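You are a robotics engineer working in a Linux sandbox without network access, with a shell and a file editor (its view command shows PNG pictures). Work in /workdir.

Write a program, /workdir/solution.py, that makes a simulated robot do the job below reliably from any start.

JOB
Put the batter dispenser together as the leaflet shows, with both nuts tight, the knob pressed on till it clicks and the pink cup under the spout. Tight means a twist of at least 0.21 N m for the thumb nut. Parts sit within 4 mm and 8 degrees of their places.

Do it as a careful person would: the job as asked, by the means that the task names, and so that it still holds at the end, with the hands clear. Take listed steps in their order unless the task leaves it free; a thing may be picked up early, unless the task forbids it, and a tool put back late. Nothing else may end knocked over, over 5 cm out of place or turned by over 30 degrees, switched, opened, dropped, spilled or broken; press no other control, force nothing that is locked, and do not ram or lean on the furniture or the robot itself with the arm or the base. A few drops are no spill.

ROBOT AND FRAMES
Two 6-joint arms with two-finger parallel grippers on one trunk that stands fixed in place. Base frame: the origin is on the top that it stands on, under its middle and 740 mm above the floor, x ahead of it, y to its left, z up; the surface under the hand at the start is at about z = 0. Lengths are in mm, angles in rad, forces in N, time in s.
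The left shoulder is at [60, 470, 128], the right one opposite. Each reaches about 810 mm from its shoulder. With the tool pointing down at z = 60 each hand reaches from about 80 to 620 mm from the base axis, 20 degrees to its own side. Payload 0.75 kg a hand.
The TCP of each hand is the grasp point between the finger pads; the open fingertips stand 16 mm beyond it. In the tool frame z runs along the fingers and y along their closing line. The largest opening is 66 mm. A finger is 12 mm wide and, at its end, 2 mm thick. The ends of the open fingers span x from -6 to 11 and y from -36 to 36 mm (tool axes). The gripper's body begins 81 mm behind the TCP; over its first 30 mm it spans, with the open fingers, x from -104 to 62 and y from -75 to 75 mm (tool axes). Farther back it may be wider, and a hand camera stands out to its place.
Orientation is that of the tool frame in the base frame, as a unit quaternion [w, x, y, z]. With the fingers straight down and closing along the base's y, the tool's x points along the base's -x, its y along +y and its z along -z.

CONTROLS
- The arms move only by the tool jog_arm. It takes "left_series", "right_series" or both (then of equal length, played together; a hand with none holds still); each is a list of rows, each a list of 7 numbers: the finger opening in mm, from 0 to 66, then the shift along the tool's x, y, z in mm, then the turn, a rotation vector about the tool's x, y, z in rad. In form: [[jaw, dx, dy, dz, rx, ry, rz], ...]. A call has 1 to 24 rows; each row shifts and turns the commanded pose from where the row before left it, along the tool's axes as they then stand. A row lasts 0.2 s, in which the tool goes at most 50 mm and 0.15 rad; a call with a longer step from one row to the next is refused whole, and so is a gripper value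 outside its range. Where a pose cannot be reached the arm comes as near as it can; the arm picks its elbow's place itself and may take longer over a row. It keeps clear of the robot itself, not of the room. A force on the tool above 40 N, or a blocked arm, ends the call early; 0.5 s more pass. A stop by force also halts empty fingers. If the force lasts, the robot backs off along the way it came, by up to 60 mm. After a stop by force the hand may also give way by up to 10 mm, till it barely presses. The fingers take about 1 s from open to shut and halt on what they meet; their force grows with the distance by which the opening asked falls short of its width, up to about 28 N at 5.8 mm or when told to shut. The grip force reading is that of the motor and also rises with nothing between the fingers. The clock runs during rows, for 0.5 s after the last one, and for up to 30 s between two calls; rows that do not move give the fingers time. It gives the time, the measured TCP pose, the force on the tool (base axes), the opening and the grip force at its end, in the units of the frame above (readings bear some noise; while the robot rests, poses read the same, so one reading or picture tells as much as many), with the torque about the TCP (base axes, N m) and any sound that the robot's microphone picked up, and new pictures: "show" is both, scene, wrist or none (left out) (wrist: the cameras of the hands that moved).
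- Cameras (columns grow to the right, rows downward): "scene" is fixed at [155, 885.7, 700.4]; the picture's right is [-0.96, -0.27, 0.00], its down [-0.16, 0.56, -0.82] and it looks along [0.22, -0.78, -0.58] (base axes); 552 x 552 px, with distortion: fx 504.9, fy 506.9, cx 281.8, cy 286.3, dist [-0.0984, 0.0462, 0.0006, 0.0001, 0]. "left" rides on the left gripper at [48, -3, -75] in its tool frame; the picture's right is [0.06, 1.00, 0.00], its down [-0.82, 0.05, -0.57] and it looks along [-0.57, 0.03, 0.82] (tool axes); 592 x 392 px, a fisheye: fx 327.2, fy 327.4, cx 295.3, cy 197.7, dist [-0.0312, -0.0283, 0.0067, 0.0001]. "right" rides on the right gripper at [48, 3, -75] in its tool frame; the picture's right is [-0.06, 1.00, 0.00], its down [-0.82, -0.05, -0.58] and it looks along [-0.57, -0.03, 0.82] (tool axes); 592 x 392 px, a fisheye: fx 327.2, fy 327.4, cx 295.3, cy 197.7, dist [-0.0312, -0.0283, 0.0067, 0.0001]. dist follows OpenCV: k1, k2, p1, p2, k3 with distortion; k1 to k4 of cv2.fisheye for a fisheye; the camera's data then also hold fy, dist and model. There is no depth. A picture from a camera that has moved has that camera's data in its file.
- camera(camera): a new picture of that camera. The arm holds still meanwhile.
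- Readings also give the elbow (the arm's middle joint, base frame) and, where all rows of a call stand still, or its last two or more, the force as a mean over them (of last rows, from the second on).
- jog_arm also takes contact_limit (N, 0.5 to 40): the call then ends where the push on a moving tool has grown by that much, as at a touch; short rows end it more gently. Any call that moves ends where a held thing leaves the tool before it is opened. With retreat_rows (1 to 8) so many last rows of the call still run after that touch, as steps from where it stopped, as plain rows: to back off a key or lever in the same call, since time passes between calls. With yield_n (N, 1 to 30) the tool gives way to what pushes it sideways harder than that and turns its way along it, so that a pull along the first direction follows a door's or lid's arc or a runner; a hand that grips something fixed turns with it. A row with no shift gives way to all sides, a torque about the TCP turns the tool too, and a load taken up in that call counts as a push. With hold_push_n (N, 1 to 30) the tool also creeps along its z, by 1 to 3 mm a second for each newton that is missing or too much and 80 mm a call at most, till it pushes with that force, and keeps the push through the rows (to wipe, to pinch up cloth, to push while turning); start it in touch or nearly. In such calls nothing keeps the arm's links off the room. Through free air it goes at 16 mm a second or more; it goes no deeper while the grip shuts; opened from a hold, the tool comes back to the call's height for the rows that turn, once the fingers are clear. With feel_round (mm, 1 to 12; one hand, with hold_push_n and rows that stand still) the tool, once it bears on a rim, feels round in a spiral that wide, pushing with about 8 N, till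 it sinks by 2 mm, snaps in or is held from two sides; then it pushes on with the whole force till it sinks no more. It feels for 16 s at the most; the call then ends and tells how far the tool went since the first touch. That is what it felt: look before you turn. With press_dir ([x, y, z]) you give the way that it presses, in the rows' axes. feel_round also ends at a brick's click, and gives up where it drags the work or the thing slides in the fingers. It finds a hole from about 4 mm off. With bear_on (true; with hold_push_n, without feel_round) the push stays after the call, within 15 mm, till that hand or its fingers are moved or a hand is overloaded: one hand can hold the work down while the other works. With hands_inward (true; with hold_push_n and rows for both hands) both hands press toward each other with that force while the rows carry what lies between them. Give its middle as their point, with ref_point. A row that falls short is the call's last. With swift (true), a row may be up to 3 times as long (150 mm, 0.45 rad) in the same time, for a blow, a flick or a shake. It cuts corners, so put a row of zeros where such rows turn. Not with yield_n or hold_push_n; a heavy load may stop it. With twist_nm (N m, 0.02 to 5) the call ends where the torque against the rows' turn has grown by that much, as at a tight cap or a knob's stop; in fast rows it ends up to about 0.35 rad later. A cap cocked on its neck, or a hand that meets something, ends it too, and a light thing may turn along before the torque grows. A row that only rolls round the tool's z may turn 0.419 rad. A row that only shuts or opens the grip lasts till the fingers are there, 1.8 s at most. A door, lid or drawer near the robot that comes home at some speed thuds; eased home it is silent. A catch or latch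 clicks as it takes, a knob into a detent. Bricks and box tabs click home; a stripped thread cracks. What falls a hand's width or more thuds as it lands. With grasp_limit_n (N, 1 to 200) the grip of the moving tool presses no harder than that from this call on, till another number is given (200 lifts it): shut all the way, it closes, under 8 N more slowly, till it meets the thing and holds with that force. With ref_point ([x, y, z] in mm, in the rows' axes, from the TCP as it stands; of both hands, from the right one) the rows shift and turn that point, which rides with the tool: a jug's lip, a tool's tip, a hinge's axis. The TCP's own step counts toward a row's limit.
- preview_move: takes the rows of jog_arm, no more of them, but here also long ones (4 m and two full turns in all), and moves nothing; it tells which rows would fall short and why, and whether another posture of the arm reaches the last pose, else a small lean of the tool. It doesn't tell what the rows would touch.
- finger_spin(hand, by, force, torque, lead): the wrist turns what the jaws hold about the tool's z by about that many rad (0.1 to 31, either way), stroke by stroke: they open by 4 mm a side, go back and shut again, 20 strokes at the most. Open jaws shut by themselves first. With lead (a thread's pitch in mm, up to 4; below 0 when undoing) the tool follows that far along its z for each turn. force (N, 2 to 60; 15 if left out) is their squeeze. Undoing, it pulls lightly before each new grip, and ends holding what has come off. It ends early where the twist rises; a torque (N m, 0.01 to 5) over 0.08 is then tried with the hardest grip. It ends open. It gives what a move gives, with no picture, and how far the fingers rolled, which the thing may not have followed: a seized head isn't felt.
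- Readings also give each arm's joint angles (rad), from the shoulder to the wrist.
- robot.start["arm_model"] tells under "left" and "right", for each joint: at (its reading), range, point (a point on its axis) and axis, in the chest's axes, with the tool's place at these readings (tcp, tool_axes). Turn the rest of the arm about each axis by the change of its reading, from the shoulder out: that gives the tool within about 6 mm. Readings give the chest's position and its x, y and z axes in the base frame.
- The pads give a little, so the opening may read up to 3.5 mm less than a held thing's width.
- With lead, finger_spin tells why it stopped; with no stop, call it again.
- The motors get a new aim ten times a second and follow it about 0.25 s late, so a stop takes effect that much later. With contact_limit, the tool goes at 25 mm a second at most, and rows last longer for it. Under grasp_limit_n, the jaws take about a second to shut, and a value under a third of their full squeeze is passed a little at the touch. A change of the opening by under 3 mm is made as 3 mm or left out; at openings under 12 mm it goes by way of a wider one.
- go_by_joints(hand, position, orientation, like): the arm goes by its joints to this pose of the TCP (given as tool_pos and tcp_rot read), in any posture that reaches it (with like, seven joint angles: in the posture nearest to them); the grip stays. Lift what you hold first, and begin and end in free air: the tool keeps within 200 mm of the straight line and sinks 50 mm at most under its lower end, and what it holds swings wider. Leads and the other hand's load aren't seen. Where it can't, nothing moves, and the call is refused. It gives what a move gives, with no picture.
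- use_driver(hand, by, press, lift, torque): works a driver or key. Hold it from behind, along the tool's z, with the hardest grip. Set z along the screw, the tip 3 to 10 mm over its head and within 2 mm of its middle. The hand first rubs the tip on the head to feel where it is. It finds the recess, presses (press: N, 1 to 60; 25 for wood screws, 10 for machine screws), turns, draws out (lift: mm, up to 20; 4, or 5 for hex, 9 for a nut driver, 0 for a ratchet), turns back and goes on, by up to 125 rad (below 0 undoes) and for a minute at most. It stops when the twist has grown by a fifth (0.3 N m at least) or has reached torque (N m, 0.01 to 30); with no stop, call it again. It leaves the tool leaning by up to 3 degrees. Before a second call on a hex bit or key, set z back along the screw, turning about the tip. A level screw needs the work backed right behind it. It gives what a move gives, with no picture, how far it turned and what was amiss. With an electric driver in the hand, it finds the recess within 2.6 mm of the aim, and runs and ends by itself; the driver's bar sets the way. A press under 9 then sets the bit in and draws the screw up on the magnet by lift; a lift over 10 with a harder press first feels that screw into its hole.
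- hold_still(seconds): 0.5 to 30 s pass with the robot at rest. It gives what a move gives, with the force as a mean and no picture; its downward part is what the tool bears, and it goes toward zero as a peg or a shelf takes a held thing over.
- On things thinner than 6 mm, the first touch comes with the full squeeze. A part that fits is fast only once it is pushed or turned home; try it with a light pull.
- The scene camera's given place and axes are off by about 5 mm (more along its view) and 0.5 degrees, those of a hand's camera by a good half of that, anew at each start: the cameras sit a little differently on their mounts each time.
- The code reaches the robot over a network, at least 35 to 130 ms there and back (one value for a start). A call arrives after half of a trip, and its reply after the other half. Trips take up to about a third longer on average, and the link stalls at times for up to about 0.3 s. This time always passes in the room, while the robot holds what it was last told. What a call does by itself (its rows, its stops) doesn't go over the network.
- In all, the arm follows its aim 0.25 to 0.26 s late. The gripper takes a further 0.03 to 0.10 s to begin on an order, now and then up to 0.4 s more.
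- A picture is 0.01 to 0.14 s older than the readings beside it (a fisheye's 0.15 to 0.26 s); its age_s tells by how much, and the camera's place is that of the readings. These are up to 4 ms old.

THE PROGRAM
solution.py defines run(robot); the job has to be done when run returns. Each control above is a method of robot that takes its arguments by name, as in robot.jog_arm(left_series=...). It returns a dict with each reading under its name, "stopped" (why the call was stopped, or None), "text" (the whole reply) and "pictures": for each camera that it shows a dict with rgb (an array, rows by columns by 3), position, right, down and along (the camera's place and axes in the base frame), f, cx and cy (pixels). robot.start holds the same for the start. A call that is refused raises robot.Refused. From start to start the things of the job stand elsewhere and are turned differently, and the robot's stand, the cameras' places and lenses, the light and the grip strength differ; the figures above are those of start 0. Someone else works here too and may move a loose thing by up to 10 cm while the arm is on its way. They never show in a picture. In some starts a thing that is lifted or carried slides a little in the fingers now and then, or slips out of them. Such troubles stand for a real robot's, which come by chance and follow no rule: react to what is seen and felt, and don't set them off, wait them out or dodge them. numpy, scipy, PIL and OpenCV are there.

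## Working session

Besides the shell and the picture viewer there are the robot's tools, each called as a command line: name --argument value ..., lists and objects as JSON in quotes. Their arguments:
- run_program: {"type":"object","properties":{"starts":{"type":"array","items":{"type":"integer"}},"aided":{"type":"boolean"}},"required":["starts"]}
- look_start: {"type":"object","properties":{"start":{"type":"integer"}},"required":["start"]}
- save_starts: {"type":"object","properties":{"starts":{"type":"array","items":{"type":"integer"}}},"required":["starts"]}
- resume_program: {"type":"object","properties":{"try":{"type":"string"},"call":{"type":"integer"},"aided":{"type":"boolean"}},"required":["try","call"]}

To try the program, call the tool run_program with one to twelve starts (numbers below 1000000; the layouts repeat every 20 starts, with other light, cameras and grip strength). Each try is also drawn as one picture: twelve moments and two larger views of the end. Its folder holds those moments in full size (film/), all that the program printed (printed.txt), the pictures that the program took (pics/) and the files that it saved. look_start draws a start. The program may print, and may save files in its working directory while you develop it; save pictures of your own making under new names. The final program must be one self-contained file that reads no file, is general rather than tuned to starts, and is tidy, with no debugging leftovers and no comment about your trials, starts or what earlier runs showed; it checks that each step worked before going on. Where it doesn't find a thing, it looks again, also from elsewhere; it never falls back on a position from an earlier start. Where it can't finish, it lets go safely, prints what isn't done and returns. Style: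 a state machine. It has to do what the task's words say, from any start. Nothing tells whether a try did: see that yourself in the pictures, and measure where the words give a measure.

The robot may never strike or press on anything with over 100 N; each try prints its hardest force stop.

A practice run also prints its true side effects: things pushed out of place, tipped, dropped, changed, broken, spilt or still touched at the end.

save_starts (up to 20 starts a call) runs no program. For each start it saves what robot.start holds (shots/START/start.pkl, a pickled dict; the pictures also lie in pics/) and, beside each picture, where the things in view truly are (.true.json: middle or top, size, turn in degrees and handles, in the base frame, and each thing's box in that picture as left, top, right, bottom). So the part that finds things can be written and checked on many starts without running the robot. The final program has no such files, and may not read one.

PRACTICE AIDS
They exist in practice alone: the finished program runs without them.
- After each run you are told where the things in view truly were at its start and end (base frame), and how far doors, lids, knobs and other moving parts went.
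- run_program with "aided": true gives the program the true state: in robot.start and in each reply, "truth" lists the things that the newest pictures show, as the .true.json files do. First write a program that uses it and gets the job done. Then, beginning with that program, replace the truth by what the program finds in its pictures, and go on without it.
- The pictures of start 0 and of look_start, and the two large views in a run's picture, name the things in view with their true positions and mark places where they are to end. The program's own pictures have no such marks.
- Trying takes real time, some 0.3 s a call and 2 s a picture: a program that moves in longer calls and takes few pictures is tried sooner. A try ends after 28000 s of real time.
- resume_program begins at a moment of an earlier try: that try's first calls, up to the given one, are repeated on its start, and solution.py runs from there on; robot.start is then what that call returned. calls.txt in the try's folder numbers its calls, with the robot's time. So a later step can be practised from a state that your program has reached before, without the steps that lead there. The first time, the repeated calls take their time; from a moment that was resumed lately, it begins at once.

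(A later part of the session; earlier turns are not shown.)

```bash
cd /workdir; cat src/40_*.py src/50_*.py src/60_*.py
```

```text
# ----------------------------------------------------------------------------- arms

UPPER_ARM, FOREARM, TOOL = np.array([59.55, 0, 300.0]), 300.0, 200.0
JOINT_RANGE = np.array([[-3.05, 3.05], [-1.81, 1.22], [0.04, 3.10], [-3.05, 3.05], [-1.83, 2.19], [-3.05, 3.05]])


class Arm:
    """Kinematics of one arm, with the corrections learnt for its joints, base and camera."""

    SPREAD = np.r_[[0.012, 0.012, 0.015, 0.03, 0.025, 0.025], [3.0] * 3, [0.008] * 3, [3.0] * 3, [0.006] * 3]

    def __init__(self, side):
        self.side = side
        self.nominal_base = self.base = pose((60, 470 * side, 128.1))
        along, right = unit([-0.5748, 0.0351 * side, 0.8175]), unit([0.0604 * side, 0.9982, 0])
        down = unit(np.cross(along, right))
        self.nominal_mount = self.mount = pose((47.9, -2.8 * side, -75.3), np.c_[np.cross(down, along), down, along])
        self.offsets = np.zeros(6)

    def absorb(self, step):
        self.offsets = self.offsets + step[:6]
        self.base, self.mount = nudged(self.base, step[6:12]), nudged(self.mount, step[12:])

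    def links(self, joints, true=True):
        """Frames at the six joints and at the TCP, for one posture or a stack of them."""
        joints = np.asarray(joints, float) + (self.offsets if true else 0)
        frame, frames = self.base if true else self.nominal_base, []
        steps = (0 * Z, 0 * Z, UPPER_ARM, FOREARM * Z, 0 * Z, 0 * Z)
        for i, step in enumerate(steps):
            roll = i in (0, 3, 5)
            angle = joints[..., i] * (-self.side if roll else 1)
            a, b = (0, 1) if roll else (2, 0)
            link = np.tile(pose(step), angle.shape + (1, 1))
            link[..., a, a] = link[..., b, b] = np.cos(angle)
            link[..., b, a], link[..., a, b] = np.sin(angle), -np.sin(angle)
            frame = frame @ link
            frames.append(frame)
        return frames + [frame @ pose(TOOL * Z)]

    def tool(self, joints, true=True):
        return self.links(joints, true)[6]

    def jacobian(self, joints, true=True):
        """Motion of the tool about the origin for each joint."""
        frames = self.links(joints, true)
        axes = [-self.side * frames[i][:3, 2] if i in (0, 3, 5) else frames[i][:3, 1] for i in range(6)]
        return np.array([np.r_[np.cross(frame[:3, 3], axis), axis] for frame, axis in zip(frames, axes)]).T

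    def sensitivity(self, joints, camera):
        """Motion of the tool, or of its camera, for each correction."""
        lens = twists(self.tool(joints) @ self.mount) if camera else np.zeros((6, 6))
        return np.hstack([self.jacobian(joints), twists(self.base), lens])

    def postures(self, tool, true=True, margin=0.03):
        """The postures, elbow up, that put the tool there."""
        tool = inverse(self.base if true else self.nominal_base) @ tool
        wrist = tool[:3, 3] - TOOL * tool[:3, 2]
        upper, crank = norm(UPPER_ARM), np.arctan2(UPPER_ARM[0], UPPER_ARM[2])
        cosine = (wrist @ wrist - upper ** 2 - FOREARM ** 2) / (2 * upper * FOREARM)
        if abs(cosine) > 1:
            return []
        heading, bend = np.arctan2(wrist[1], wrist[0]), np.arccos(cosine)
        stoop = np.arctan2(norm(wrist[:2]), wrist[2]) - np.arctan2(FOREARM * np.sin(bend), upper + FOREARM * cosine)
        rest = (turn(Z * heading) @ turn(Y * (stoop + bend))).T @ tool[:3, :3]
        roll, spin = np.arctan2(rest[1, 2], rest[0, 2]), np.arctan2(rest[2, 1], -rest[2, 0])
        pitch, sense, out = np.arccos(np.clip(rest[2, 2], -1, 1)), -self.side, []
        for flip in (0, 1):
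            joints = np.array([sense * heading, stoop - crank, bend + crank, sense * roll + flip * np.pi,
                               pitch * (1 - 2 * flip), sense * spin + flip * np.pi])
            joints = wrap(joints - (self.offsets if true else 0))
            if (joints > JOINT_RANGE[:, 0] + margin).all() and (joints < JOINT_RANGE[:, 1] - margin).all():
                out.append(joints)
        return out

    def posture_near(self, tool, like, true=True, margin=0.03):
        return min(self.postures(tool, true, margin), key=lambda joints: abs(joints - like).sum(), default=None)

    def read_posture(self, angles, position, rotation, spread):
        """Merges the joint readings with a reading of the tool's pose, good to spread (mm, rad)."""
        tool = self.tool(angles, False)
        slope = self.jacobian(angles, False)
        slope[:3] -= skew(tool[:3, 3]) @ slope[3:]
        weight = 1 / np.repeat(spread, 3)
        miss = np.r_[position - tool[:3, 3], turn_of(rotation @ tool[:3, :3].T)] * weight
        slope = slope * weight[:, None]
        return angles + np.linalg.solve(slope.T @ slope + np.eye(6) / 0.0005 ** 2, slope.T @ miss)


# ------------------------------------------------------------------------- pictures

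COARSE = 5


def sample(image, pixels):
    flat = np.asarray(pixels, np.float32).reshape(-1, 2)
    padded = np.vstack([flat, np.zeros((256 - len(flat) % 256, 2), np.float32)]).reshape(-1, 256, 2)
    out = cv2.remap(image, padded, None, cv2.INTER_LINEAR, borderMode=cv2.BORDER_REPLICATE)
    return out.reshape(padded.size // 2, -1)[:len(flat)].reshape(pixels.shape[:-1] + image.shape[2:])


def structure(image, blur):
    """The direction of the edges at each pixel, at twice its angle, and their energy."""
    gx, gy = [np.atleast_3d(cv2.Sobel(image, cv2.CV_32F, i, 1 - i, scale=1 / 8)) for i in (1, 0)]
    return cv2.GaussianBlur(np.dstack([(gx * gx - gy * gy).sum(2), 2 * (gx * gy).sum(2), (gx * gx + gy * gy).sum(2)]), (0, 0), blur)


def camera_pose(picture):
    u, _, v = np.linalg.svd(np.c_[picture["right"], picture["down"], picture["along"]])
    return pose(picture["position"], u @ v)


class Mount:
    """The place of a fixed camera, or a small shake of a single picture."""

    def __init__(self, at):
        self.pose = at

    def absorb(self, step):
        self.pose = nudged(self.pose, step)


class View:
    """One picture, with the postures and openings of the arms when it was taken."""

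    def __init__(self, picture, owner, joints, openings):
        self.owner, self.joints, self.openings = owner, joints, openings
        self.rgb, self.shake = np.asarray(picture["rgb"]), Mount(np.eye(4))
        self.focal, self.centre = np.array([picture["f"], picture["fy"]]), np.array([picture["cx"], picture["cy"]])
        self.distortion, self.fisheye = np.array(picture["dist"], float), picture["model"] == "fisheye"
        self.image = cv2.GaussianBlur(16 * np.sqrt(self.rgb.astype(np.float32) + 8), (0, 0), 0.7)
        self.free = np.zeros(self.rgb.shape[:2], np.float32)
        self.free[3:-3, 3:-3] = 1
        self.cache = {}
        self.locate()
        if self.fisheye:
            self.mask_fingers()

    def locate(self):
        if self.fisheye:
            self.pose = self.owner.tool(self.joints[self.owner]) @ self.owner.mount @ self.shake.pose
        else:
            self.pose = self.owner.pose @ self.shake.pose
        self.eye = self.pose[:3, 3]

    def mask_fingers(self):
        rows, columns = np.indices(self.free.shape)
        hidden = (np.hypot(columns - self.centre[0], rows - self.centre[1]) > 0.95 * self.focal[0]).astype(np.uint8)
        for hull in finger_hulls(round(self.openings[self.owner])):
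            points = local(self.owner.mount, hull.skin(4))
            points = points[points[:, 2] > 0.3 * norm(points)]
            if len(points) > 2:
                cv2.fillConvexPoly(hidden, cv2.convexHull(self.pixels(points).round().astype(np.int32)), 1)
        self.free *= 1 - cv2.dilate(hidden, np.ones((7, 7), np.uint8))

    def pixels(self, points):
        k = self.distortion
        if self.fisheye:
            radius = norm(points[..., :2]) + 1e-9
            angle = np.minimum(np.arctan2(radius, points[..., 2]), 1.5)
            s = angle * angle
            gain = angle * (1 + s * (k[0] + s * (k[1] + s * (k[2] + s * k[3])))) / radius
            return points[..., :2] * gain[..., None] * self.focal + self.centre
        flat = points[..., :2] / np.maximum(points[..., 2:], 1e-3)
        s = np.minimum((flat * flat).sum(-1, keepdims=True), 2)
        slant = 2 * (flat @ k[[3, 2]])[..., None]
        return (flat * (1 + s * (k[0] + s * (k[1] + s * k[4])) + slant) + s * k[[3, 2]]) * self.focal + self.centre

    def project(self, points):
        return self.pixels(local(self.pose, points))

    def rays(self, pixels):
        lens = np.array([[self.focal[0], 0, self.centre[0]], [0, self.focal[1], self.centre[1]], [0, 0, 1]])
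        undistort = cv2.fisheye.undistortPoints if self.fisheye else cv2.undistortPoints
        flat = undistort(np.asarray(pixels, float).reshape(-1, 1, 2), lens, self.distortion).reshape(-1, 2)
        return unit(np.c_[flat, np.ones(len(flat))]) @ self.pose[:3, :3].T

    def normals(self, points, tangents):
        pixels = self.project(points)
        along = unit(self.project(points + 0.1 * tangents) - pixels)
        return pixels, np.stack([along[..., 1], -along[..., 0]], -1)

    def slopes(self, points, normals):
        """Pixels along the normals for each motion of the points about the origin."""
        moved = self.project(points[:, None] + 0.01 * np.eye(3)) - self.project(points)[:, None]
        gain = (moved * normals[:, None]).sum(2) / 0.01
        return np.c_[gain, np.cross(points, gain)]

    def tints(self):
        """A mask for each colour of the scene; the table's green sets the white balance."""
        logs = np.log(cv2.GaussianBlur(self.rgb.astype(np.float32), (0, 0), 0.8) + 4)
        warm, cool = logs[..., 0] - logs[..., 1], logs[..., 2] - logs[..., 1]
        level = logs.max(2) - np.percentile(logs.max(2)[self.free > 0], 70)
        table = (warm < -0.1) & (abs(cool + 0.13) < 0.15) & (level > -0.6)
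        if table.sum() > 3000:
            warm, cool = warm - np.median(warm[table]) - 0.22, cool - np.median(cool[table]) - 0.13
        lit, yellow = level > -0.85, warm - cool
        timber = lit & (yellow > 0.28) & (warm < 0.4)
        limit = 0.6 * np.median(yellow[timber]) if timber.sum() > 3000 else 0.26
        neutral = (yellow < limit) & (yellow > -0.25) & (warm > -0.11) & (warm < 0.25)
        masks = dict(green=lit & (warm < -0.13) & (cool < 0.02), wood=lit & (yellow > limit) & (warm < 0.4) & (cool < -0.12),
                     pale=neutral & (level > -0.45), steel=neutral, black=~lit & (abs(warm) < 0.3) & (abs(yellow) < 0.3),
                     blue=(level > -1.2) & (yellow < -0.35), red=(warm > 0.45) & (cool < 0.12 * warm) & (cool > -0.3 * warm),
                     pink=(warm > 0.3) & (cool > 0.1 * warm))
        tensor = structure(logs.mean(2, keepdims=True), 1.5)
        masks["glint"] = np.clip(np.sqrt((tensor[..., 2] - norm(tensor[..., :2])).clip(0) / 2) / 0.02 - 0.6, 0, 1)
        return {name: (mask * self.free).astype(np.float32) for name, mask in masks.items()}

    def shores(self):
        """A picture whose only edges lie between wood and table."""
        green, wood = [cv2.distanceTransform((cv2.blur(self.tints[name], (5, 5)) < 0.7).astype(np.uint8), cv2.DIST_L2, 3)
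                       for name in ("green", "wood")]
        return np.clip(green - wood, -3, 3)[..., None] * 10

    def edges(self, pixels, normals, reach):
        """Distance along each normal to the likeliest edge, and that edge's strength."""
        image = self.image if reach < COARSE else self.shores
        span = int(np.ceil(2 * reach)) + 2
        steps = np.arange(-span, span + 0.1, 0.5)
        across = pixels[:, None] + steps[:, None] * normals[:, None]
        along = (normals[:, ::-1] * [-1, 1])[:, None]
        profile = sum(sample(image, across + k * along) for k in (-1, 0, 1)) / 3
        strength, steps = norm(profile[:, 2:] - profile[:, :-2]), steps[2:-2]
        a, b, c = strength[:, :-2], strength[:, 1:-1], strength[:, 2:]
        merit = np.where((b > a) & (b >= c), b / (b + 10) * np.exp(-0.5 * (steps / reach) ** 2), 0)
        best = (np.arange(len(pixels)), merit.argmax(1))
        a, b, c = a[best], b[best], c[best]
        return steps[best[1]] + 0.25 * (a - c) / np.minimum(a - 2 * b + c, -1e-6), np.where(merit[best] > 0, b, 0)

    def agreement(self, pixels, normals, blur, glint=False):
        """How well the picture's edges near the pixels lie across the normals, -1 to 1."""
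        if (blur, glint) not in self.cache:
            tensor = structure(40 * cv2.GaussianBlur(self.tints["glint"], (0, 0), 2) if glint else self.image, 0.7)
            grain = tensor[..., :2] / (tensor[..., 2:] + 25) * self.free[..., None]
            self.cache[blur, glint] = cv2.GaussianBlur(grain, (0, 0), blur)
        grain = sample(self.cache[blur, glint], pixels)
        nx, ny = normals[..., 0], normals[..., 1]
        return grain[..., 0] * (nx * nx - ny * ny) + grain[..., 1] * 2 * nx * ny

    def match(self, pixels, normals, search, glint):
        """Slides an outline over the picture, whole if the search is wide, else side by side: distances and weights."""
        steps = np.linspace(-search, search, 25 if search > 8 else 17)
        shifts = np.stack(np.meshgrid(steps, steps), -1).reshape(-1, 2)
        merits = self.agreement(pixels + shifts[:, None], normals, 1.5 if search > 8 else 0.5, glint)
        out = pixels - pixels.mean(0)
        sides = (np.arctan2(out[:, 1], out[:, 0]) * 3 / np.pi + 3).astype(int) * (search <= 8 and len(pixels) > 90)
        miss, weight = np.zeros((2, len(pixels)))
        for side in np.unique(sides):
            merit = merits[:, sides == side].mean(1) * (1 - 0.1 * (norm(shifts) / search) ** 2)
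            miss[sides == side] = normals[sides == side] @ shifts[merit.argmax()]
            weight[sides == side] = 0.1 * max(merit.max() - 0.15, 0)
        return miss, weight


# ------------------------------------------------------------------------ the world

SEEN, CLEARLY_SEEN = 0.47, 0.72


def spread(across, up, tilt, spin=0.0):
    return np.array([across, across, up, tilt, tilt, spin]) + 1e-4


class Part:
    """A rigid thing. Its frame is given in the world, or in the tool of the arm that holds it."""

    def __init__(self, name):
        self.name, self.solids, self.grip = name, SOLIDS[name](), GRIPS.get(name)
        self.skin = np.vstack([solid.skin(5 if self.grip else 12) for solid in self.solids])
        self.middle = (self.skin.min(0) + self.skin.max(0)) / 2
        self.reach = norm(self.skin - self.middle).max()
        self.frame, self.holder = None, None

    def absorb(self, step):
        self.frame = nudged(self.frame @ pose(self.middle), step) @ pose(-self.middle)

    def pose_at(self, joints):
        return self.frame if self.holder is None else self.holder.tool(joints[self.holder]) @ self.frame

    def centre(self):
        return place(self.frame, self.middle)

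    def spins(self):
        """The turns about its axis that leave the part as it is."""
        count = 2 if self.name in ("stand", "yoke") else 24
        return [pose(0 * Z, turn(Z * 2 * np.pi * i / count)) for i in range(count)]

    def hides(self, at, points, eye):
        points, eye = local(at, points), local(at, eye)
        way = unit(points - eye)
        near = norm(np.cross(way, self.middle - eye)) < self.reach
        hidden = np.zeros(len(points), bool)
        if near.any():
            hidden[near] = np.any([solid.hides(points[near], eye) for solid in self.solids], 0)
        return hidden

    def outline(self, at, eye, spacing):
        """Points, spacing rad apart, and tangents of the outline that the part does not hide itself."""
        step = spacing * max(norm(local(at, eye) - self.middle), 60)
        points, tangents = joined([solid.outline(local(at, eye), step) for solid in self.solids])
        points, tangents = place(at, points), tangents @ at[:3, :3].T
        shown = ~self.hides(at, points, eye)
        return points[shown], tangents[shown]


class World:
    """Kalman filter over the arms' corrections, the scene camera and the parts' poses."""

    def __init__(self):
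        self.slots, self.covariance, self.parts = {}, np.zeros((0, 0)), []

    def enter(self, item, spread):
        """Gives an item of the state a fresh uncertainty, a vector of spreads or a covariance."""
        size = len(self.covariance)
        if item not in self.slots:
            self.slots[item] = np.arange(size, size + len(spread))
            self.covariance = np.pad(self.covariance, (0, len(spread)))
        self.covariance[self.slots[item]] = self.covariance[:, self.slots[item]] = 0
        self.loosen(item, spread)

    def loosen(self, item, spread):
        spread = np.asarray(spread, float)
        self.covariance[np.ix_(self.slots[item], self.slots[item])] += np.diag(spread ** 2) if spread.ndim == 1 else spread

    def loosen_together(self, parts, spread):
        """Allows for a common motion of some parts, about the first one's origin and along the world's axes."""
        motion = twists(pose(parts[0].frame[:3, 3])) * spread
        steps = np.vstack([twists(inverse(part.frame @ pose(part.middle))) @ motion for part in parts])
        slots = np.concatenate([self.slots[part] for part in parts])
        self.covariance[np.ix_(slots, slots)] += steps @ steps.T

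    def put(self, part, frame, spread, holder=None):
        """Sets a part's frame; spread is along and about the axes of that frame's parent."""
        part.frame, part.holder = frame, holder
        axes = np.kron(np.eye(2), frame[:3, :3].T)
        self.enter(part, axes @ np.diag(np.square(spread)) @ axes.T)
        if part not in self.parts:
            self.parts.append(part)

    def lose(self, part):
        part.frame = part.holder = None
        if part in self.parts:
            self.parts.remove(part)

    def snapshot(self):
        return self.covariance.copy(), list(self.parts), {item: dict(vars(item)) for item in self.slots}

    def restore(self, snapshot, views=()):
        covariance, self.parts, fields = snapshot[0], list(snapshot[1]), snapshot[2]
        self.covariance[:len(covariance), :len(covariance)] = covariance
        for item, values in fields.items():
            vars(item).update(values)
        for view in views:
            view.locate()

    def visible(self, view, part, at=None, spacing=3.0):
        """Points, pixels and normals of the part's outline, as far as nothing hides it."""
        points, tangents = part.outline(part.pose_at(view.joints) if at is None else at, view.eye, spacing / view.focal[0])
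        pixels, normals = view.normals(points, tangents)
        shown = sample(view.free, pixels) > 0.99
        shown[shown] = self.in_sight(view.owner, view.eye, points[shown], part, view.joints, view.openings)
        return points[shown], pixels[shown], normals[shown]

    def in_sight(self, owner, eye, points, but, joints, openings):
        shown = np.ones(len(points), bool)
        for other in self.parts:
            if other is not but and shown.any():
                shown[shown] = ~other.hides(other.pose_at(joints), points[shown] + 3 * Z * (other.name == "board"), eye)
        for arm in joints:
            if arm is not owner and shown.any():
                shown[shown] = ~arm_hides(arm.links(joints[arm]), openings[arm], points[shown], eye)
        return shown

    def motions(self, view, part):
        """Motion of the part against the camera, for each number of the state."""
        out = np.zeros((6, len(self.covariance)))
        out[:, self.slots[part]] = twists(part.pose_at(view.joints) @ pose(part.middle))
        if part.holder is not None:
            out[:, self.slots[part.holder]] = part.holder.sensitivity(view.joints[part.holder], False)
        if view.fisheye:
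            out[:, self.slots[view.owner]] -= view.owner.sensitivity(view.joints[view.owner], True)
        else:
            out[:, self.slots[view.owner]] -= twists(view.owner.pose)
        return out

    def support(self, views, part, at=None):
        """The share of the part's visible outline that lies on edges, and its number of points."""
        found = []
        for view in views:
            _, pixels, normals = self.visible(view, part, at)
            if len(pixels):
                miss, strength = view.edges(pixels, normals, 1.0)
                found.extend((abs(miss) < 0.9) & (strength > 3))
        return np.mean(found) if found else 0.0, len(found)

    def fit(self, views, parts, reaches=(2.5, 1.5, 1, 1), searches=()):
        """Updates the state from the parts' outlines: first searched for so many pixels, then led to the edges within reach."""
        items = [item for item in self.slots if not isinstance(item, Part) or item.frame is not None]
        size = len(self.covariance)
        prior = np.linalg.inv(self.covariance)
        shake_prior = np.diag(np.repeat([0.15, 0.0005], 3) ** -2.0)
        total, shakes = np.zeros(size), [np.zeros(6) for _ in views]
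        for view in views:
            view.shake.pose = np.eye(4)
            view.locate()
        for reach, search in [(search / 2, search) for search in searches] + [(reach, 0) for reach in reaches]:
            terms = [self.edge_terms(view, parts, reach, search) for view in views]
            step, shake_steps = np.zeros(size), [np.zeros(6) for _ in views]
            for _ in range(3):
                information, pull, backs = prior.copy(), -prior @ total, []
                for rows, shake, shake_step in zip(terms, shakes, shake_steps):
                    both, push = np.zeros((size + 6, size + 6)), np.zeros(size + 6)
                    for slopes, motion, miss, weight in rows:
                        rest = miss - slopes @ (motion @ np.r_[step, shake_step])
                        weight = weight / (1 + (rest / (0.6 * reach)) ** 2) ** (1 if search else 2)
                        both += motion.T @ (slopes.T @ (slopes * weight[:, None])) @ motion
                        push += motion.T @ (slopes.T @ (weight * miss))
                    ease = np.linalg.inv(both[size:, size:] + shake_prior)
                    link, own = both[:size, size:], push[size:] - shake_prior @ shake
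                    information += both[:size, :size] - link @ ease @ link.T
                    pull += push[:size] - link @ ease @ own
                    backs.append((ease, link, own))
                step = np.linalg.solve(information, pull)
                shake_steps = [ease @ (own - link.T @ step) for ease, link, own in backs]
            total += step
            for item in items:
                item.absorb(step[self.slots[item]])
            for view, shake, shake_step in zip(views, shakes, shake_steps):
                shake += shake_step
                view.shake.absorb(shake_step)
                view.locate()
        covariance = np.linalg.inv(information)
        self.covariance = (covariance + covariance.T) / 2

    def edge_terms(self, view, parts, reach, search):
        rows = []
        for part in parts:
            points, pixels, normals = self.visible(view, part)
            if len(points) < 8:
                continue
            if search:
                miss, weight = view.match(pixels, normals, search, part.name == "spring")
            else:
                miss, strength = view.edges(pixels, normals, reach)
                weight = strength / (strength + 8) / reach ** 2 / (1 + len(points) / 120)
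            motion = np.c_[self.motions(view, part), -twists(view.pose)]
            rows.append((view.slopes(points, normals), motion, miss, weight))
        return rows
```

```bash
cd /workdir; cat src/70_*.py src/75_*.py src/78_*.py
```

```text
# -------------------------------------------------------------------------- the hands

SAG = np.array([0, 46, 19, 100, 70, 0]) * 1e-3
PLAY, PLAY_UNDER_LOAD = np.array([2, 4.6, 3, 4, 4, 4]) * 1e-3, np.array([0, 30, 11, 0, 0, 0]) * 1e-3
LEVERS, LEVEL_FIRST = np.array([450, 500, 400, 150, 220, 110.0]), np.array([1, 1, 0.4])


class Trouble(Exception):
    """A step did not work out and has to be tried anew."""


def travel(a, b):
    return norm((b - a) * LEVERS)


class Hand(Arm):
    """An arm with soft joints, whose command has to lead it by their sag and dead band."""

    def __init__(self, name, side):
        super().__init__(side)
        self.name, self.jaw, self.drift = name, WIDEST, np.zeros(6)
        self.joints = self.command = self.opening = self.force = self.twist = None
        self.home = self.postures(pose((290, 380 * side, 330), facing(-0.37 * side, 0.2)))[0]

    def note(self, reply):
        angles = np.delete(reply[self.name + "_joint angles"], 2)
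        rotation = Rotation.from_quat(np.roll(reply[self.name + "_tcp_rot"], -1)).as_matrix()
        self.joints = self.read_posture(angles, reply[self.name + "_tool_pos"], rotation, (0.1, 0.002))
        self.opening, self.force = reply[self.name + "_opening"], np.array(reply[self.name + "_wrist_force"])
        self.twist = -rotation[:, 2] @ reply[self.name + "_ft_torque"]

    def now(self):
        return self.tool(self.joints)

    def shoulder(self):
        return self.base[:3, 3]

    def friction(self, joints):
        """Sag and half the dead band of each joint."""
        weight = place(self.tool(joints, False), -120 * Z)
        load = self.jacobian(joints, False).T @ np.r_[Z, np.cross(weight, Z)] / 1000
        return SAG * load, PLAY + PLAY_UNDER_LOAD * abs(load)

    def slack(self):
        """Where each command lies in its joint's dead band."""
        return self.command - self.joints - self.friction(self.joints)[0] - self.drift

    def strain(self, point):
        """How far the command of a point of the tool lies beyond what the dead bands explain."""
        slack, play = self.slack(), self.friction(self.joints)[1]
        motion = self.jacobian(self.joints) @ (slack - np.clip(slack, -play, play))
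        return motion[:3] + np.cross(motion[3:], place(self.now(), point))

    def commands(self, path):
        """Two commands for each posture: one takes up the dead band, the next one moves."""
        out, command, here = [], self.command, self.joints
        for goal in path:
            sense = np.sign(goal - here) * (abs(goal - here) > 2e-4)
            (sag, play), (next_sag, next_play) = self.friction(here), self.friction(goal)
            ready = command + sense * np.maximum(0.8 * play - sense * (command - here - sag - self.drift), 0)
            command = ready + goal - here + next_sag - sag + sense * (next_play - play)
            out, here = out + [ready, command], goal
        return out

    def learn(self, step, before):
        """A joint that has just moved freely has its command at the edge of its dead band."""
        moved = np.clip(np.sign(step) * (self.joints - before) / 0.012, 0, 1)
        self.drift += moved * (self.slack() - np.sign(step) * self.friction(self.joints)[1])

    def rows(self, commands):
        frames = self.tool(commands, False)
        steps = np.linalg.inv(frames[:-1]) @ frames[1:]
        return np.c_[np.full(len(steps), self.jaw), steps[:, :3, 3], turn_of(steps[:, :3, :3])]

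    def posture_for(self, tool):
        joints = self.posture_near(tool, self.joints)
        if joints is None or abs(joints - self.joints).max() > 1.2:
            raise Trouble("a pose is out of reach")
        return joints

    def correction(self, tool, point, tilt):
        """The posture that puts a point of the tool in its place. The wrist rests while the tilt
        is fine, and no joint turns back through its dead band for a trifle."""
        if norm(turn_of(tool[:3, :3] @ self.now()[:3, :3].T)) > tilt:
            return self.posture_for(tool)
        joints = self.joints.copy()
        for _ in range(2):
            at, slope = place(self.tool(joints), point), self.jacobian(joints)[:, :3]
            slope = slope[:3] - skew(at) @ slope[3:]
            joints[:3] += np.linalg.solve(slope, place(tool, point) - at)
        step = (joints - self.joints)[:3]
        trifling = (norm(slope.T * LEVEL_FIRST) * abs(step) < 0.3) & (step * self.slack()[:3] < 0)
        joints[:3] -= step * trifling
        return joints


class Rig:
    """Moves the hands and takes the pictures."""

    def __init__(self, robot, world):
        self.robot, self.world = robot, world
        self.hands = self.left, self.right = Hand("left", 1), Hand("right", -1)
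        self.note(robot.start)
        for hand in self.hands:
            hand.command = hand.joints
            world.enter(hand, hand.SPREAD)

    def other(self, hand):
        return self.right if hand is self.left else self.left

    def note(self, reply):
        self.text = reply["text"]
        for hand in self.hands:
            hand.note(reply)

    def postures(self):
        return {hand: hand.joints for hand in self.hands}

    def openings(self):
        return {hand: hand.opening for hand in self.hands}

    def picture(self, hand):
        picture = self.robot.camera(camera=hand.name)["pictures"][hand.name]
        tool = camera_pose(picture) @ inverse(hand.nominal_mount)
        hand.joints = hand.read_posture(hand.joints, tool[:3, 3], tool[:3, :3], (0.05, 0.0001))
        self.world.loosen(hand, np.r_[np.full(6, 1e-4), np.zeros(12)])
        return View(picture, hand, self.postures(), self.openings())

    def play(self, tracks, stride=35.0, rest=1, **options):
        """Runs the hands' commands through their tracks of joint commands, in step with each other."""
        dense = {hand: [hand.command] for hand in tracks}
        for goals in zip(*tracks.values()):
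            lines = {hand: np.linspace(dense[hand][-1], goal, 9) for hand, goal in zip(tracks, goals)}
            rows = np.vstack([hand.rows(commands) for hand, commands in lines.items()])
            count = int(8.5 * max(norm(rows[:, 1:4]).max() / stride, norm(rows[:, 4:]).max() / 0.12)) + 1
            for hand, commands in lines.items():
                dense[hand].extend(np.linspace(commands[0], commands[-1], count + 1)[1:])
        dense = {hand: np.array(commands + commands[-1:] * rest) for hand, commands in dense.items()}
        for first in range(0, max(map(len, dense.values())) - 1, 24):
            parts = {hand: commands[first:first + 25] for hand, commands in dense.items()}
            reply = self.robot.jog_arm(**{hand.name + "_series": hand.rows(part).tolist() for hand, part in parts.items()}, **options)
            self.note(reply)
            for hand, part in parts.items():
                hand.command = hand.posture_near(hand.tool(part[-1], False), hand.joints, False, -1)
            if reply["stopped"] or any(travel(hand.command, hand.joints) > 120 for hand in tracks):
                self.resync(*tracks)
                raise Trouble("a move was stopped: %s" % reply["stopped"])

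    def resync(self, *hands):
        for hand in hands:
            hand.command, hand.drift = hand.joints, np.zeros(6)

    def move(self, paths, stride=35.0, free=True):
        """Takes the hands along their paths of postures, which have the same length."""
        before = {hand: ([hand.joints] + list(path))[-2] for hand, path in paths.items()}
        self.play({hand: hand.commands(path) for hand, path in paths.items()}, stride, 1 if stride > 14 else 3)
        for hand, path in paths.items():
            if free:
                hand.learn(path[-1] - before[hand], before[hand])

    def settle(self, hand, tool, point=0 * Z, tolerance=0.8, tilt=0.02, tries=8, free=True):
        """Creeps up on a near pose; returns the distance that is left."""
        for left in range(tries, -1, -1):
            miss = norm((place(tool, point) - place(hand.now(), point)) * LEVEL_FIRST)
            leaning = norm(turn_of(tool[:3, :3] @ hand.now()[:3, :3].T)) > tilt
            if not left or (miss < tolerance and not leaning):
                return miss
            self.move({hand: [hand.correction(tool, point, tilt if left > tries // 2 else 3 * tilt)]}, 12, free)

    def glide(self, hand, tool, stride=15.0, free=True):
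        """Goes straight to a near pose."""
        start = hand.now()
        count = int(norm(tool[:3, 3] - start[:3, 3]) / 40) + 1
        self.move({hand: [hand.posture_for(blend(start, tool, (i + 1) / count)) for i in range(count)]}, stride, free)

    def relax(self, hand):
        """Sets each command to the middle of its dead band, so that the hand gives way evenly."""
        self.play({hand: [hand.command - hand.slack()]})

    def roll(self, hand, angle, step=0.4, **options):
        """Turns the last joint alone, clockwise as the hand sees it; tells whether a twist ended it."""
        count = int(abs(angle) / step) + 1
        rows = [[hand.jaw, 0, 0, 0, 0, 0, angle / count]] * count + [[hand.jaw, 0, 0, 0, 0, 0, 0]] * 2
        reply = self.robot.jog_arm(**{hand.name + "_series": rows}, **options)
        self.note(reply)
        hand.command = hand.command - np.eye(6)[5] * hand.side * angle
        if reply["stopped"]:
            self.resync(hand)
        return bool(reply["stopped"])

    def set_jaws(self, hands, opening, force=200):
        for hand in hands:
            hand.jaw = opening
        self.play({hand: [hand.command] for hand in hands}, rest=6 if force < 20 else 4, grasp_limit_n=force)


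# ------------------------------------------------------------------------- free space

ROOMY, TALLEST, CEILING = 50.0, 215.0, 680.0
FIXTURES = [tube(0, radius, height, (x, y, 0)).skin(20) for x, y, radius, height in
            ((60, 470, 105, 25), (60, -470, 105, 25), (60, 470, 65, 120), (60, -470, 65, 120), (0, 0, 60, 90))]
FIXTURES.append(place(pose(70 * Z, turn(-0.33 * Y)), tube(0, 45, 700, 0 * Z).skin(25)))
BOX_EDGES = HAND_BODY[2].skin(20)


def ground(board, points, edge=0.0):
    """Height to keep above: the board, the bare table, or the clutter and the wall beyond it."""
    if board.frame is None:
        return np.where(abs(points[:, 1]) < 420, TALLEST, 90.0) * (points[:, 0] > 130)
    x, y, _ = local(board.frame, points).T
    on_board = (abs(x) < BOARD_HALF[0] + edge) & (abs(y) < BOARD_HALF[1] + edge)
    return np.where(x > 380, CEILING, np.where(y < -420, 90.0, BOARD_TOP * on_board))


def discomfort(joints):
    """Grows toward the joints' limits and the postures in which the arm moves badly."""
    ends = np.minimum(joints - JOINT_RANGE[:, 0], JOINT_RANGE[:, 1] - joints)
    near = np.r_[0.35 - ends, 0.75 - joints[2], joints[2] - 2.2, 0.6 - abs(joints[4])].clip(0)
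    return 0.3 * abs(joints[3]) + 0.12 * abs(joints[5]) + 8 * near @ near


class Space:
    """What one arm, with its load, has to keep clear of."""

    def __init__(self, hand, board, obstacles, opening, load=None):
        self.hand, self.board, self.fingers = hand, board, finger_hulls(round(opening))
        points = np.vstack(FIXTURES + obstacles)
        self.points = points[points[:, 2] > ground(board, points, -2) + 1.5]
        sparse = self.points[::5]
        self.sparse = sparse[norm(sparse[:, :2] - hand.shoulder()[:2]) > 110]
        self.corners = np.vstack([hull.corners for hull in self.fingers + HAND_BODY])
        self.spare = np.where(self.corners[:, 2] < -60, 5.0, 0.0)
        self.load = None if load is None else cKDTree(load)
        if load is not None:
            self.corners = np.vstack([self.corners, load[::7]])
            self.spare = np.pad(self.spare, (0, len(load[::7])))
        self.low, self.high = self.corners.min(0) - ROOMY, self.corners.max(0) + ROOMY

    def gap(self, joints):
        """The least clearance in this posture, up to ROOMY."""
        frames = self.hand.links(joints)
        shoulder, elbow, wrist = [frame[:3, 3] for frame in frames[1:4]]
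        corners, box = place(frames[6], self.corners), place(frames[6], BOX_EDGES)
        if norm((wrist - shoulder)[:2]) < 140 or segment_gap(box, elbow, wrist).min() < 30:
            return -ROOMY
        gaps = [ROOMY, (corners[:, 2] - ground(self.board, corners) - self.spare).min(), CEILING - max(corners[:, 2].max(), elbow[2]),
                segment_gap(corners, shoulder, elbow).min() - LINK_RADII[0],
                segment_gap(self.sparse, shoulder, elbow).min() - LINK_RADII[0],
                segment_gap(self.sparse, elbow, wrist).min() - LINK_RADII[1]]
        near = local(frames[6], self.points)
        near = near[((near > self.low) & (near < self.high)).all(1)]
        if len(near) and min(gaps) > 0:
            gaps += [hull.gap(near).min() for hull in self.fingers] + [hull.gap(near).min() - 5 for hull in HAND_BODY]
            if self.load is not None:
                gaps.append(self.load.query(near, distance_upper_bound=ROOMY)[0].min() - 2)
        return min(gaps)

    def along(self, tools, margin, like=None):
        """Postures through the tool poses that keep the margin, or None."""
        path = []
        for tool in tools:
            options = self.hand.postures(tool, margin=0.08)
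            joints = min(options, key=discomfort if like is None else functools.partial(travel, like), default=None)
            if joints is None or joints[2] < 0.35 or abs(joints[4]) < 0.25 or (path and abs(joints - like).max() > 0.6):
                return None
            path, like = path + [joints], joints
        return path if all(self.gap(joints) > margin for joints in path) else None

    def route(self, start, goal, margin=24.0):
        """Waypoints to the goal; the margin shrinks only toward ends that lie nearer to things."""
        ends = [(joints, self.gap(joints) - 1.5) for joints in (start, goal)]

        def spare(joints):
            return self.gap(joints) - min(margin, *(gap + 0.08 * travel(joints, end) for end, gap in ends))

        def passable(a, b):
            share, length = 0.0, travel(a, b) + 1e-6
            while share < 1:
                room = spare(a + (b - a) * share)
                if room < 0:
                    return False
                share += max(room, 9) / length
            return True

        if passable(start, goal):
            return [goal]
        dice, nodes = np.random.default_rng(0), [start, goal, self.hand.home]
        for end, rise in itertools.product((start, goal), (40, 90, 160)):
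            tool = self.hand.tool(end)
            ways = [self.hand.posture_near(shifted(tool, way * rise), end) for way in (Z, -tool[:3, 2])]
            nodes += [joints for joints in ways + [end - np.eye(6)[1] * rise / 400] if joints is not None]
        verdicts = {}
        for spread in (0.15, 0.3, 0.45):
            nodes += [start + (goal - start) * dice.random() + dice.normal([0, -spread, 0, 0, 0, 0], spread) for _ in range(24)]
            inside = [(joints > JOINT_RANGE[:, 0] + 0.1).all() and (joints < JOINT_RANGE[:, 1] - 0.1).all() for joints in nodes]
            usable = np.array([i < 2 or (inside[i] and spare(joints) >= 0) for i, joints in enumerate(nodes)])
            lengths = (travel(np.array(nodes)[:, None], np.array(nodes)) + 60) * np.outer(usable, usable)
            for _ in range(150):
                for edge in [edge for edge, good in verdicts.items() if not good]:
                    lengths[edge] = 0
                before, chain = shortest_path(lengths, indices=0, return_predecessors=True)[1], [1]
                while chain[0] > 0:
                    chain.insert(0, before[chain[0]])
                if chain[0] < 0:
                    break
                for edge in zip(chain, chain[1:]):
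                    if edge not in verdicts:
                        verdicts[edge] = passable(nodes[edge[0]], nodes[edge[1]])
                    if not verdicts[edge]:
                        break
                else:
                    return [nodes[i] for i in chain[1:]]
        return None


# ----------------------------------------------------------------------------- finding

def table_grid(step):
    xs, ys = np.arange(60, 760, step), np.arange(-560, 560, step)
    return np.stack(np.meshgrid(xs, ys, [0.0], indexing="ij"), -1)[:, :, 0]


def colour_share(masks, colour, points):
    """In what share of the views, each within its mask, a point has the colour; near views count for more."""
    hits, total = np.zeros(points.shape[:-1]), np.zeros(points.shape[:-1])
    for view, mask in masks.items():
        pixels = view.project(points)
        weight = sample(mask, pixels) * (250 / norm(points - view.eye).clip(250)) ** 2
        hits += weight * sample(view.tints[colour], pixels)
        total += weight
    return hits / (total + 0.15)


def attitudes(part):
    """The rotations in which a part is looked for."""
    if part.name == "leaflet":
        return [turn(Z * yaw * DEG) @ turn(Y * LEAFLET_LEAN) for yaw in range(-30, 31, 5)]
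    if part.name in ("stand", "yoke"):
        return [turn(Z * yaw * DEG) for yaw in range(0, 180, 5)]
    tilts = dict(funnel=(0, 66, 75, 180), rod=(0, 84, 96), spring=(0, 90), lid=(0, 17, 150, 180)).get(part.name, (0, 22, 48, 75, 100, 135, 180))
    return [turn(Z * heading) @ turn(Y * tilt * DEG) for tilt in tilts
            for heading in np.linspace(0, 2 * np.pi, 1 + int((14 + part.reach / 4) * np.sin(tilt * DEG)), endpoint=False)]


class Finder:
    """Finds parts by their colour, then by their outline, in several views at once."""

    def __init__(self, world, board):
        self.world, self.board, self.dice = world, board, np.random.default_rng(0)

    def find_board(self, views):
        """Finds the board as wood on green, and calibrates the arms on it."""
        grid, masks, options = table_grid(8), {view: view.free for view in views}, []
        wood = (colour_share(masks, "wood", grid) - colour_share(masks, "green", grid)).astype(np.float32)
        offsets = np.stack(np.meshgrid(*[np.arange(-480, 481, 8)] * 2, [0], indexing="ij"), -1)[:, :, 0]
        for yaw in np.arange(-45, 46, 2) * DEG:
            beyond = (abs(offsets @ turn(Z * yaw))[..., :2] - BOARD_HALF).max(-1)
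            merit = cv2.filter2D(wood, -1, -np.sign(beyond) * (abs(beyond) < 48), borderType=cv2.BORDER_CONSTANT)
            options.append((merit.max(), pose(grid.reshape(-1, 3)[merit.argmax()], turn(Z * yaw))))
        self.world.put(self.board, max(options, key=lambda option: option[0])[1], spread(15, 0.2, 0.0005, 0.04))
        self.world.fit(views, [self.board], (24, 16, 10, 6, 4, 3, 2, 1.5, 1))
        return self.world.support(views, self.board)[0] > 0.5

    def floor(self, points):
        """The height of what a thing at these points would lie on."""
        height = BOARD_TOP * (abs(local(self.board.frame, points)[..., :2]) < BOARD_HALF).all(-1)
        for part in self.world.parts:
            if part.name == "stand":
                on_plate = (abs(local(part.frame, points)[..., :2]) < PLATE_HALF).all(-1)
                height = np.where(on_plate, part.frame[2, 3] + PLATE_TOP, height)
        return height

    def unexplained(self, view, colour):
        """The mask of a view without the known things that might have this colour."""
        mask, clouds = view.free.copy(), list(FIXTURES)
        for part in self.world.parts:
            if colour in ("steel", "glint", "black", "pale") or COLOURS.get(part.name) in (colour, "pink") or part.name == "leaflet":
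                flat = part is self.board or (part.name == "stand" and colour != "steel")
                clouds += [place(part.pose_at(view.joints), solid.skin(8)) for solid in part.solids[flat:]]
        for cloud in clouds:
            cloud = cloud[local(view.pose, cloud)[:, 2] > 0]
            if len(cloud) > 2:
                cv2.fillConvexPoly(mask, cv2.convexHull(view.project(cloud).round().astype(np.int32)), 0)
        return cv2.erode(mask, np.ones((7, 7), np.uint8))

    def spots(self, views, part, count):
        """Places on the table that have the part's colour and that nothing known explains."""
        step = np.clip(part.reach / 8, 3, 8)
        grid = table_grid(step)
        heights = dict(leaflet=(50,), stand=(22,), funnel=(45, 100), rod=(8, 39), spring=(7, 14)).get(part.name, (part.middle[2],))
        masks, merit = {view: self.unexplained(view, COLOURS[part.name]) for view in views}, 0
        x, y, _ = local(self.board.frame, grid).transpose(2, 0, 1)
        for height in heights:
            share = colour_share(masks, COLOURS[part.name], grid + Z * (self.floor(grid)[..., None] + height)) * (x < 330) * (abs(y) < 430)
            blur = min(part.reach, 100 if part.name != "rod" else 12) / 3 / step
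            merit = np.maximum(merit, cv2.GaussianBlur(share, (0, 0), blur) - 0.5 * cv2.GaussianBlur(share, (0, 0), 3 * blur))
        peaks = (merit == cv2.dilate(merit, np.ones((7, 7), np.uint8))) & (merit > max(0.04, 0.3 * merit.max()))
        return sorted(zip(merit[peaks], grid[peaks]), key=lambda peak: -peak[0])[:count]

    def merits(self, views, part, frame, motions, blur):
        """How well the part's outline matches, to about blur mm, after each of some small motions (4 x 4) of the frame."""
        edges, total = 0, 1e-6
        for view in views:
            points, tangents = part.outline(frame, view.eye, max(part.reach / 12, 3) / 300)
            if len(points) > 8:
                zoom = max(np.round(800 / norm(view.eye - points.mean(0))) / 2, 1)
                pixels = view.project(points @ motions[:, :3, :3].transpose(0, 2, 1) + motions[:, None, :3, 3])
                edges += view.agreement(pixels, view.normals(points, tangents)[1], blur * zoom, part.name == "spring").sum(1) * zoom ** 0.5
                total += 0.7 * sample(view.free, pixels).sum(1) + 0.3 * len(points)
        return edges / total + np.zeros(len(motions))

    def polish(self, views, part, frame, doubt):
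        """Climbs to the nearest pose that matches well: (merit, frame)."""
        for blur, share in ((3, 1.0), (2, 0.6), (1.5, 0.4), (1, 0.25), (1, 0.15)):
            steps, middle = self.dice.normal(0, share * doubt, (120, 6)), place(frame, part.middle)
            steps[0] = 0
            motions = np.tile(np.eye(4), (len(steps), 1, 1))
            motions[:, :3, :3] = Rotation.from_rotvec(steps[:, 3:]).as_matrix()
            motions[:, :3, 3] = steps[:, :3] + middle - motions[:, :3, :3] @ middle
            merits = self.merits(views, part, frame, motions, blur)
            frame = motions[merits.argmax()] @ frame
        return merits.max(), frame

    def poses_at(self, views, part, spot):
        """The likeliest poses of a part that lies near a spot: (merit, frame) each."""
        centre = spot + Z * (self.floor(spot) + min(part.middle[2], 50))
        views = [view for view in views if sample(view.free, view.project(centre[None]))[0] > 0] or views
        views = sorted(views, key=lambda view: norm(view.eye - centre))[:5]
        reach = dict(leaflet=160, funnel=40, rod=90, stand=30, yoke=40).get(part.name, 8)
        steps = np.linspace(-reach, reach, int(np.sqrt(reach) * 1.1) * 2 + 1)
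        motions = np.array([pose((x, y, 0)) for x in steps for y in steps])
        found = []
        for rotation in attitudes(part):
            frame = pose(spot - rotation @ part.middle, rotation)
            skin = place(frame, part.skin)
            frame[2, 3] += (self.floor(skin) - skin[:, 2]).max()
            for rise in dict(yoke=(0, 12), stand=(0, -6)).get(part.name, (0,)):
                merits = self.merits(views, part, shifted(frame, rise * Z), motions, 3 if reach > 8 else 1.5)
                found.append((merits.max() + 0.03 * (abs(rotation[2, 2]) > 0.99), shifted(motions[merits.argmax()] @ frame, rise * Z)))
        doubt = spread(steps[1] - steps[0], 3, 0, 0) + np.r_[0, 0, 0, np.full(3, min(5 / part.reach, 0.2))]
        found = sorted(found, key=lambda option: -option[0])
        return [self.polish(views, part, frame, doubt) for _, frame in found[:4]] + [option for option in found[:8] if abs(option[1][2, 2]) > 0.99][:1]

    def choose(self, views, part, guesses, searches=()):
        """Enters the part at the best of some (bonus, frame) guesses; returns its support, 0 if none fits."""
        fits, tilt = [], min(4 / part.reach, 0.15)
        for bonus, frame in guesses:
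            saved = self.world.snapshot()
            self.world.put(part, frame, spread(3, 3, tilt, tilt))
            self.world.fit(views, [part], (2.5, 2, 1.5, 1, 1), searches)
            support, count = self.world.support(views, part)
            log("     ", part.name, "bonus %.2f support %.2f" % (bonus, support), count, place(part.frame, part.middle), "tilt %.0f" % (lean(part.frame) / DEG))
            if support > SEEN and count > 20:
                fits.append((support + bonus, support, self.world.snapshot()))
            self.world.restore(saved, views)
            self.world.lose(part)
        if not fits:
            return 0.0
        _, support, snapshot = max(fits, key=lambda fit: fit[0])
        self.world.restore(snapshot, views)
        return support

    def find(self, views, part):
        """Enters the part where the views of the whole table show it; tells whether they do."""
        self.world.lose(part)
        found = []
        for tint, spot in self.spots(views, part, 3):
            if tint ** 2 * 0.3 > max([score for score, _ in found], default=0):
                found += [(merit * tint ** 2 / 2, frame) for merit, frame in self.poses_at(views, part, spot)]
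        return self.choose(views, part, [guess for guess in sorted(found, key=lambda guess: -guess[0])[:5] if guess[0] > 0.015]) > 0

    def refind(self, views, part):
        """Enters the part anew from close views of the place where it was; tells whether they show it."""
        before, saved = part.frame, self.world.snapshot()
        if self.choose(views, part, [(0, before)], (10, 4)) < CLEARLY_SEEN:
            self.world.restore(saved, views)
            guesses = self.poses_at(views, part, part.centre() * [1, 1, 0])
            self.choose(views, part, [(0, frame) for _, frame in guesses] + [(0, before)], (4,))
        return part.frame is not None
```

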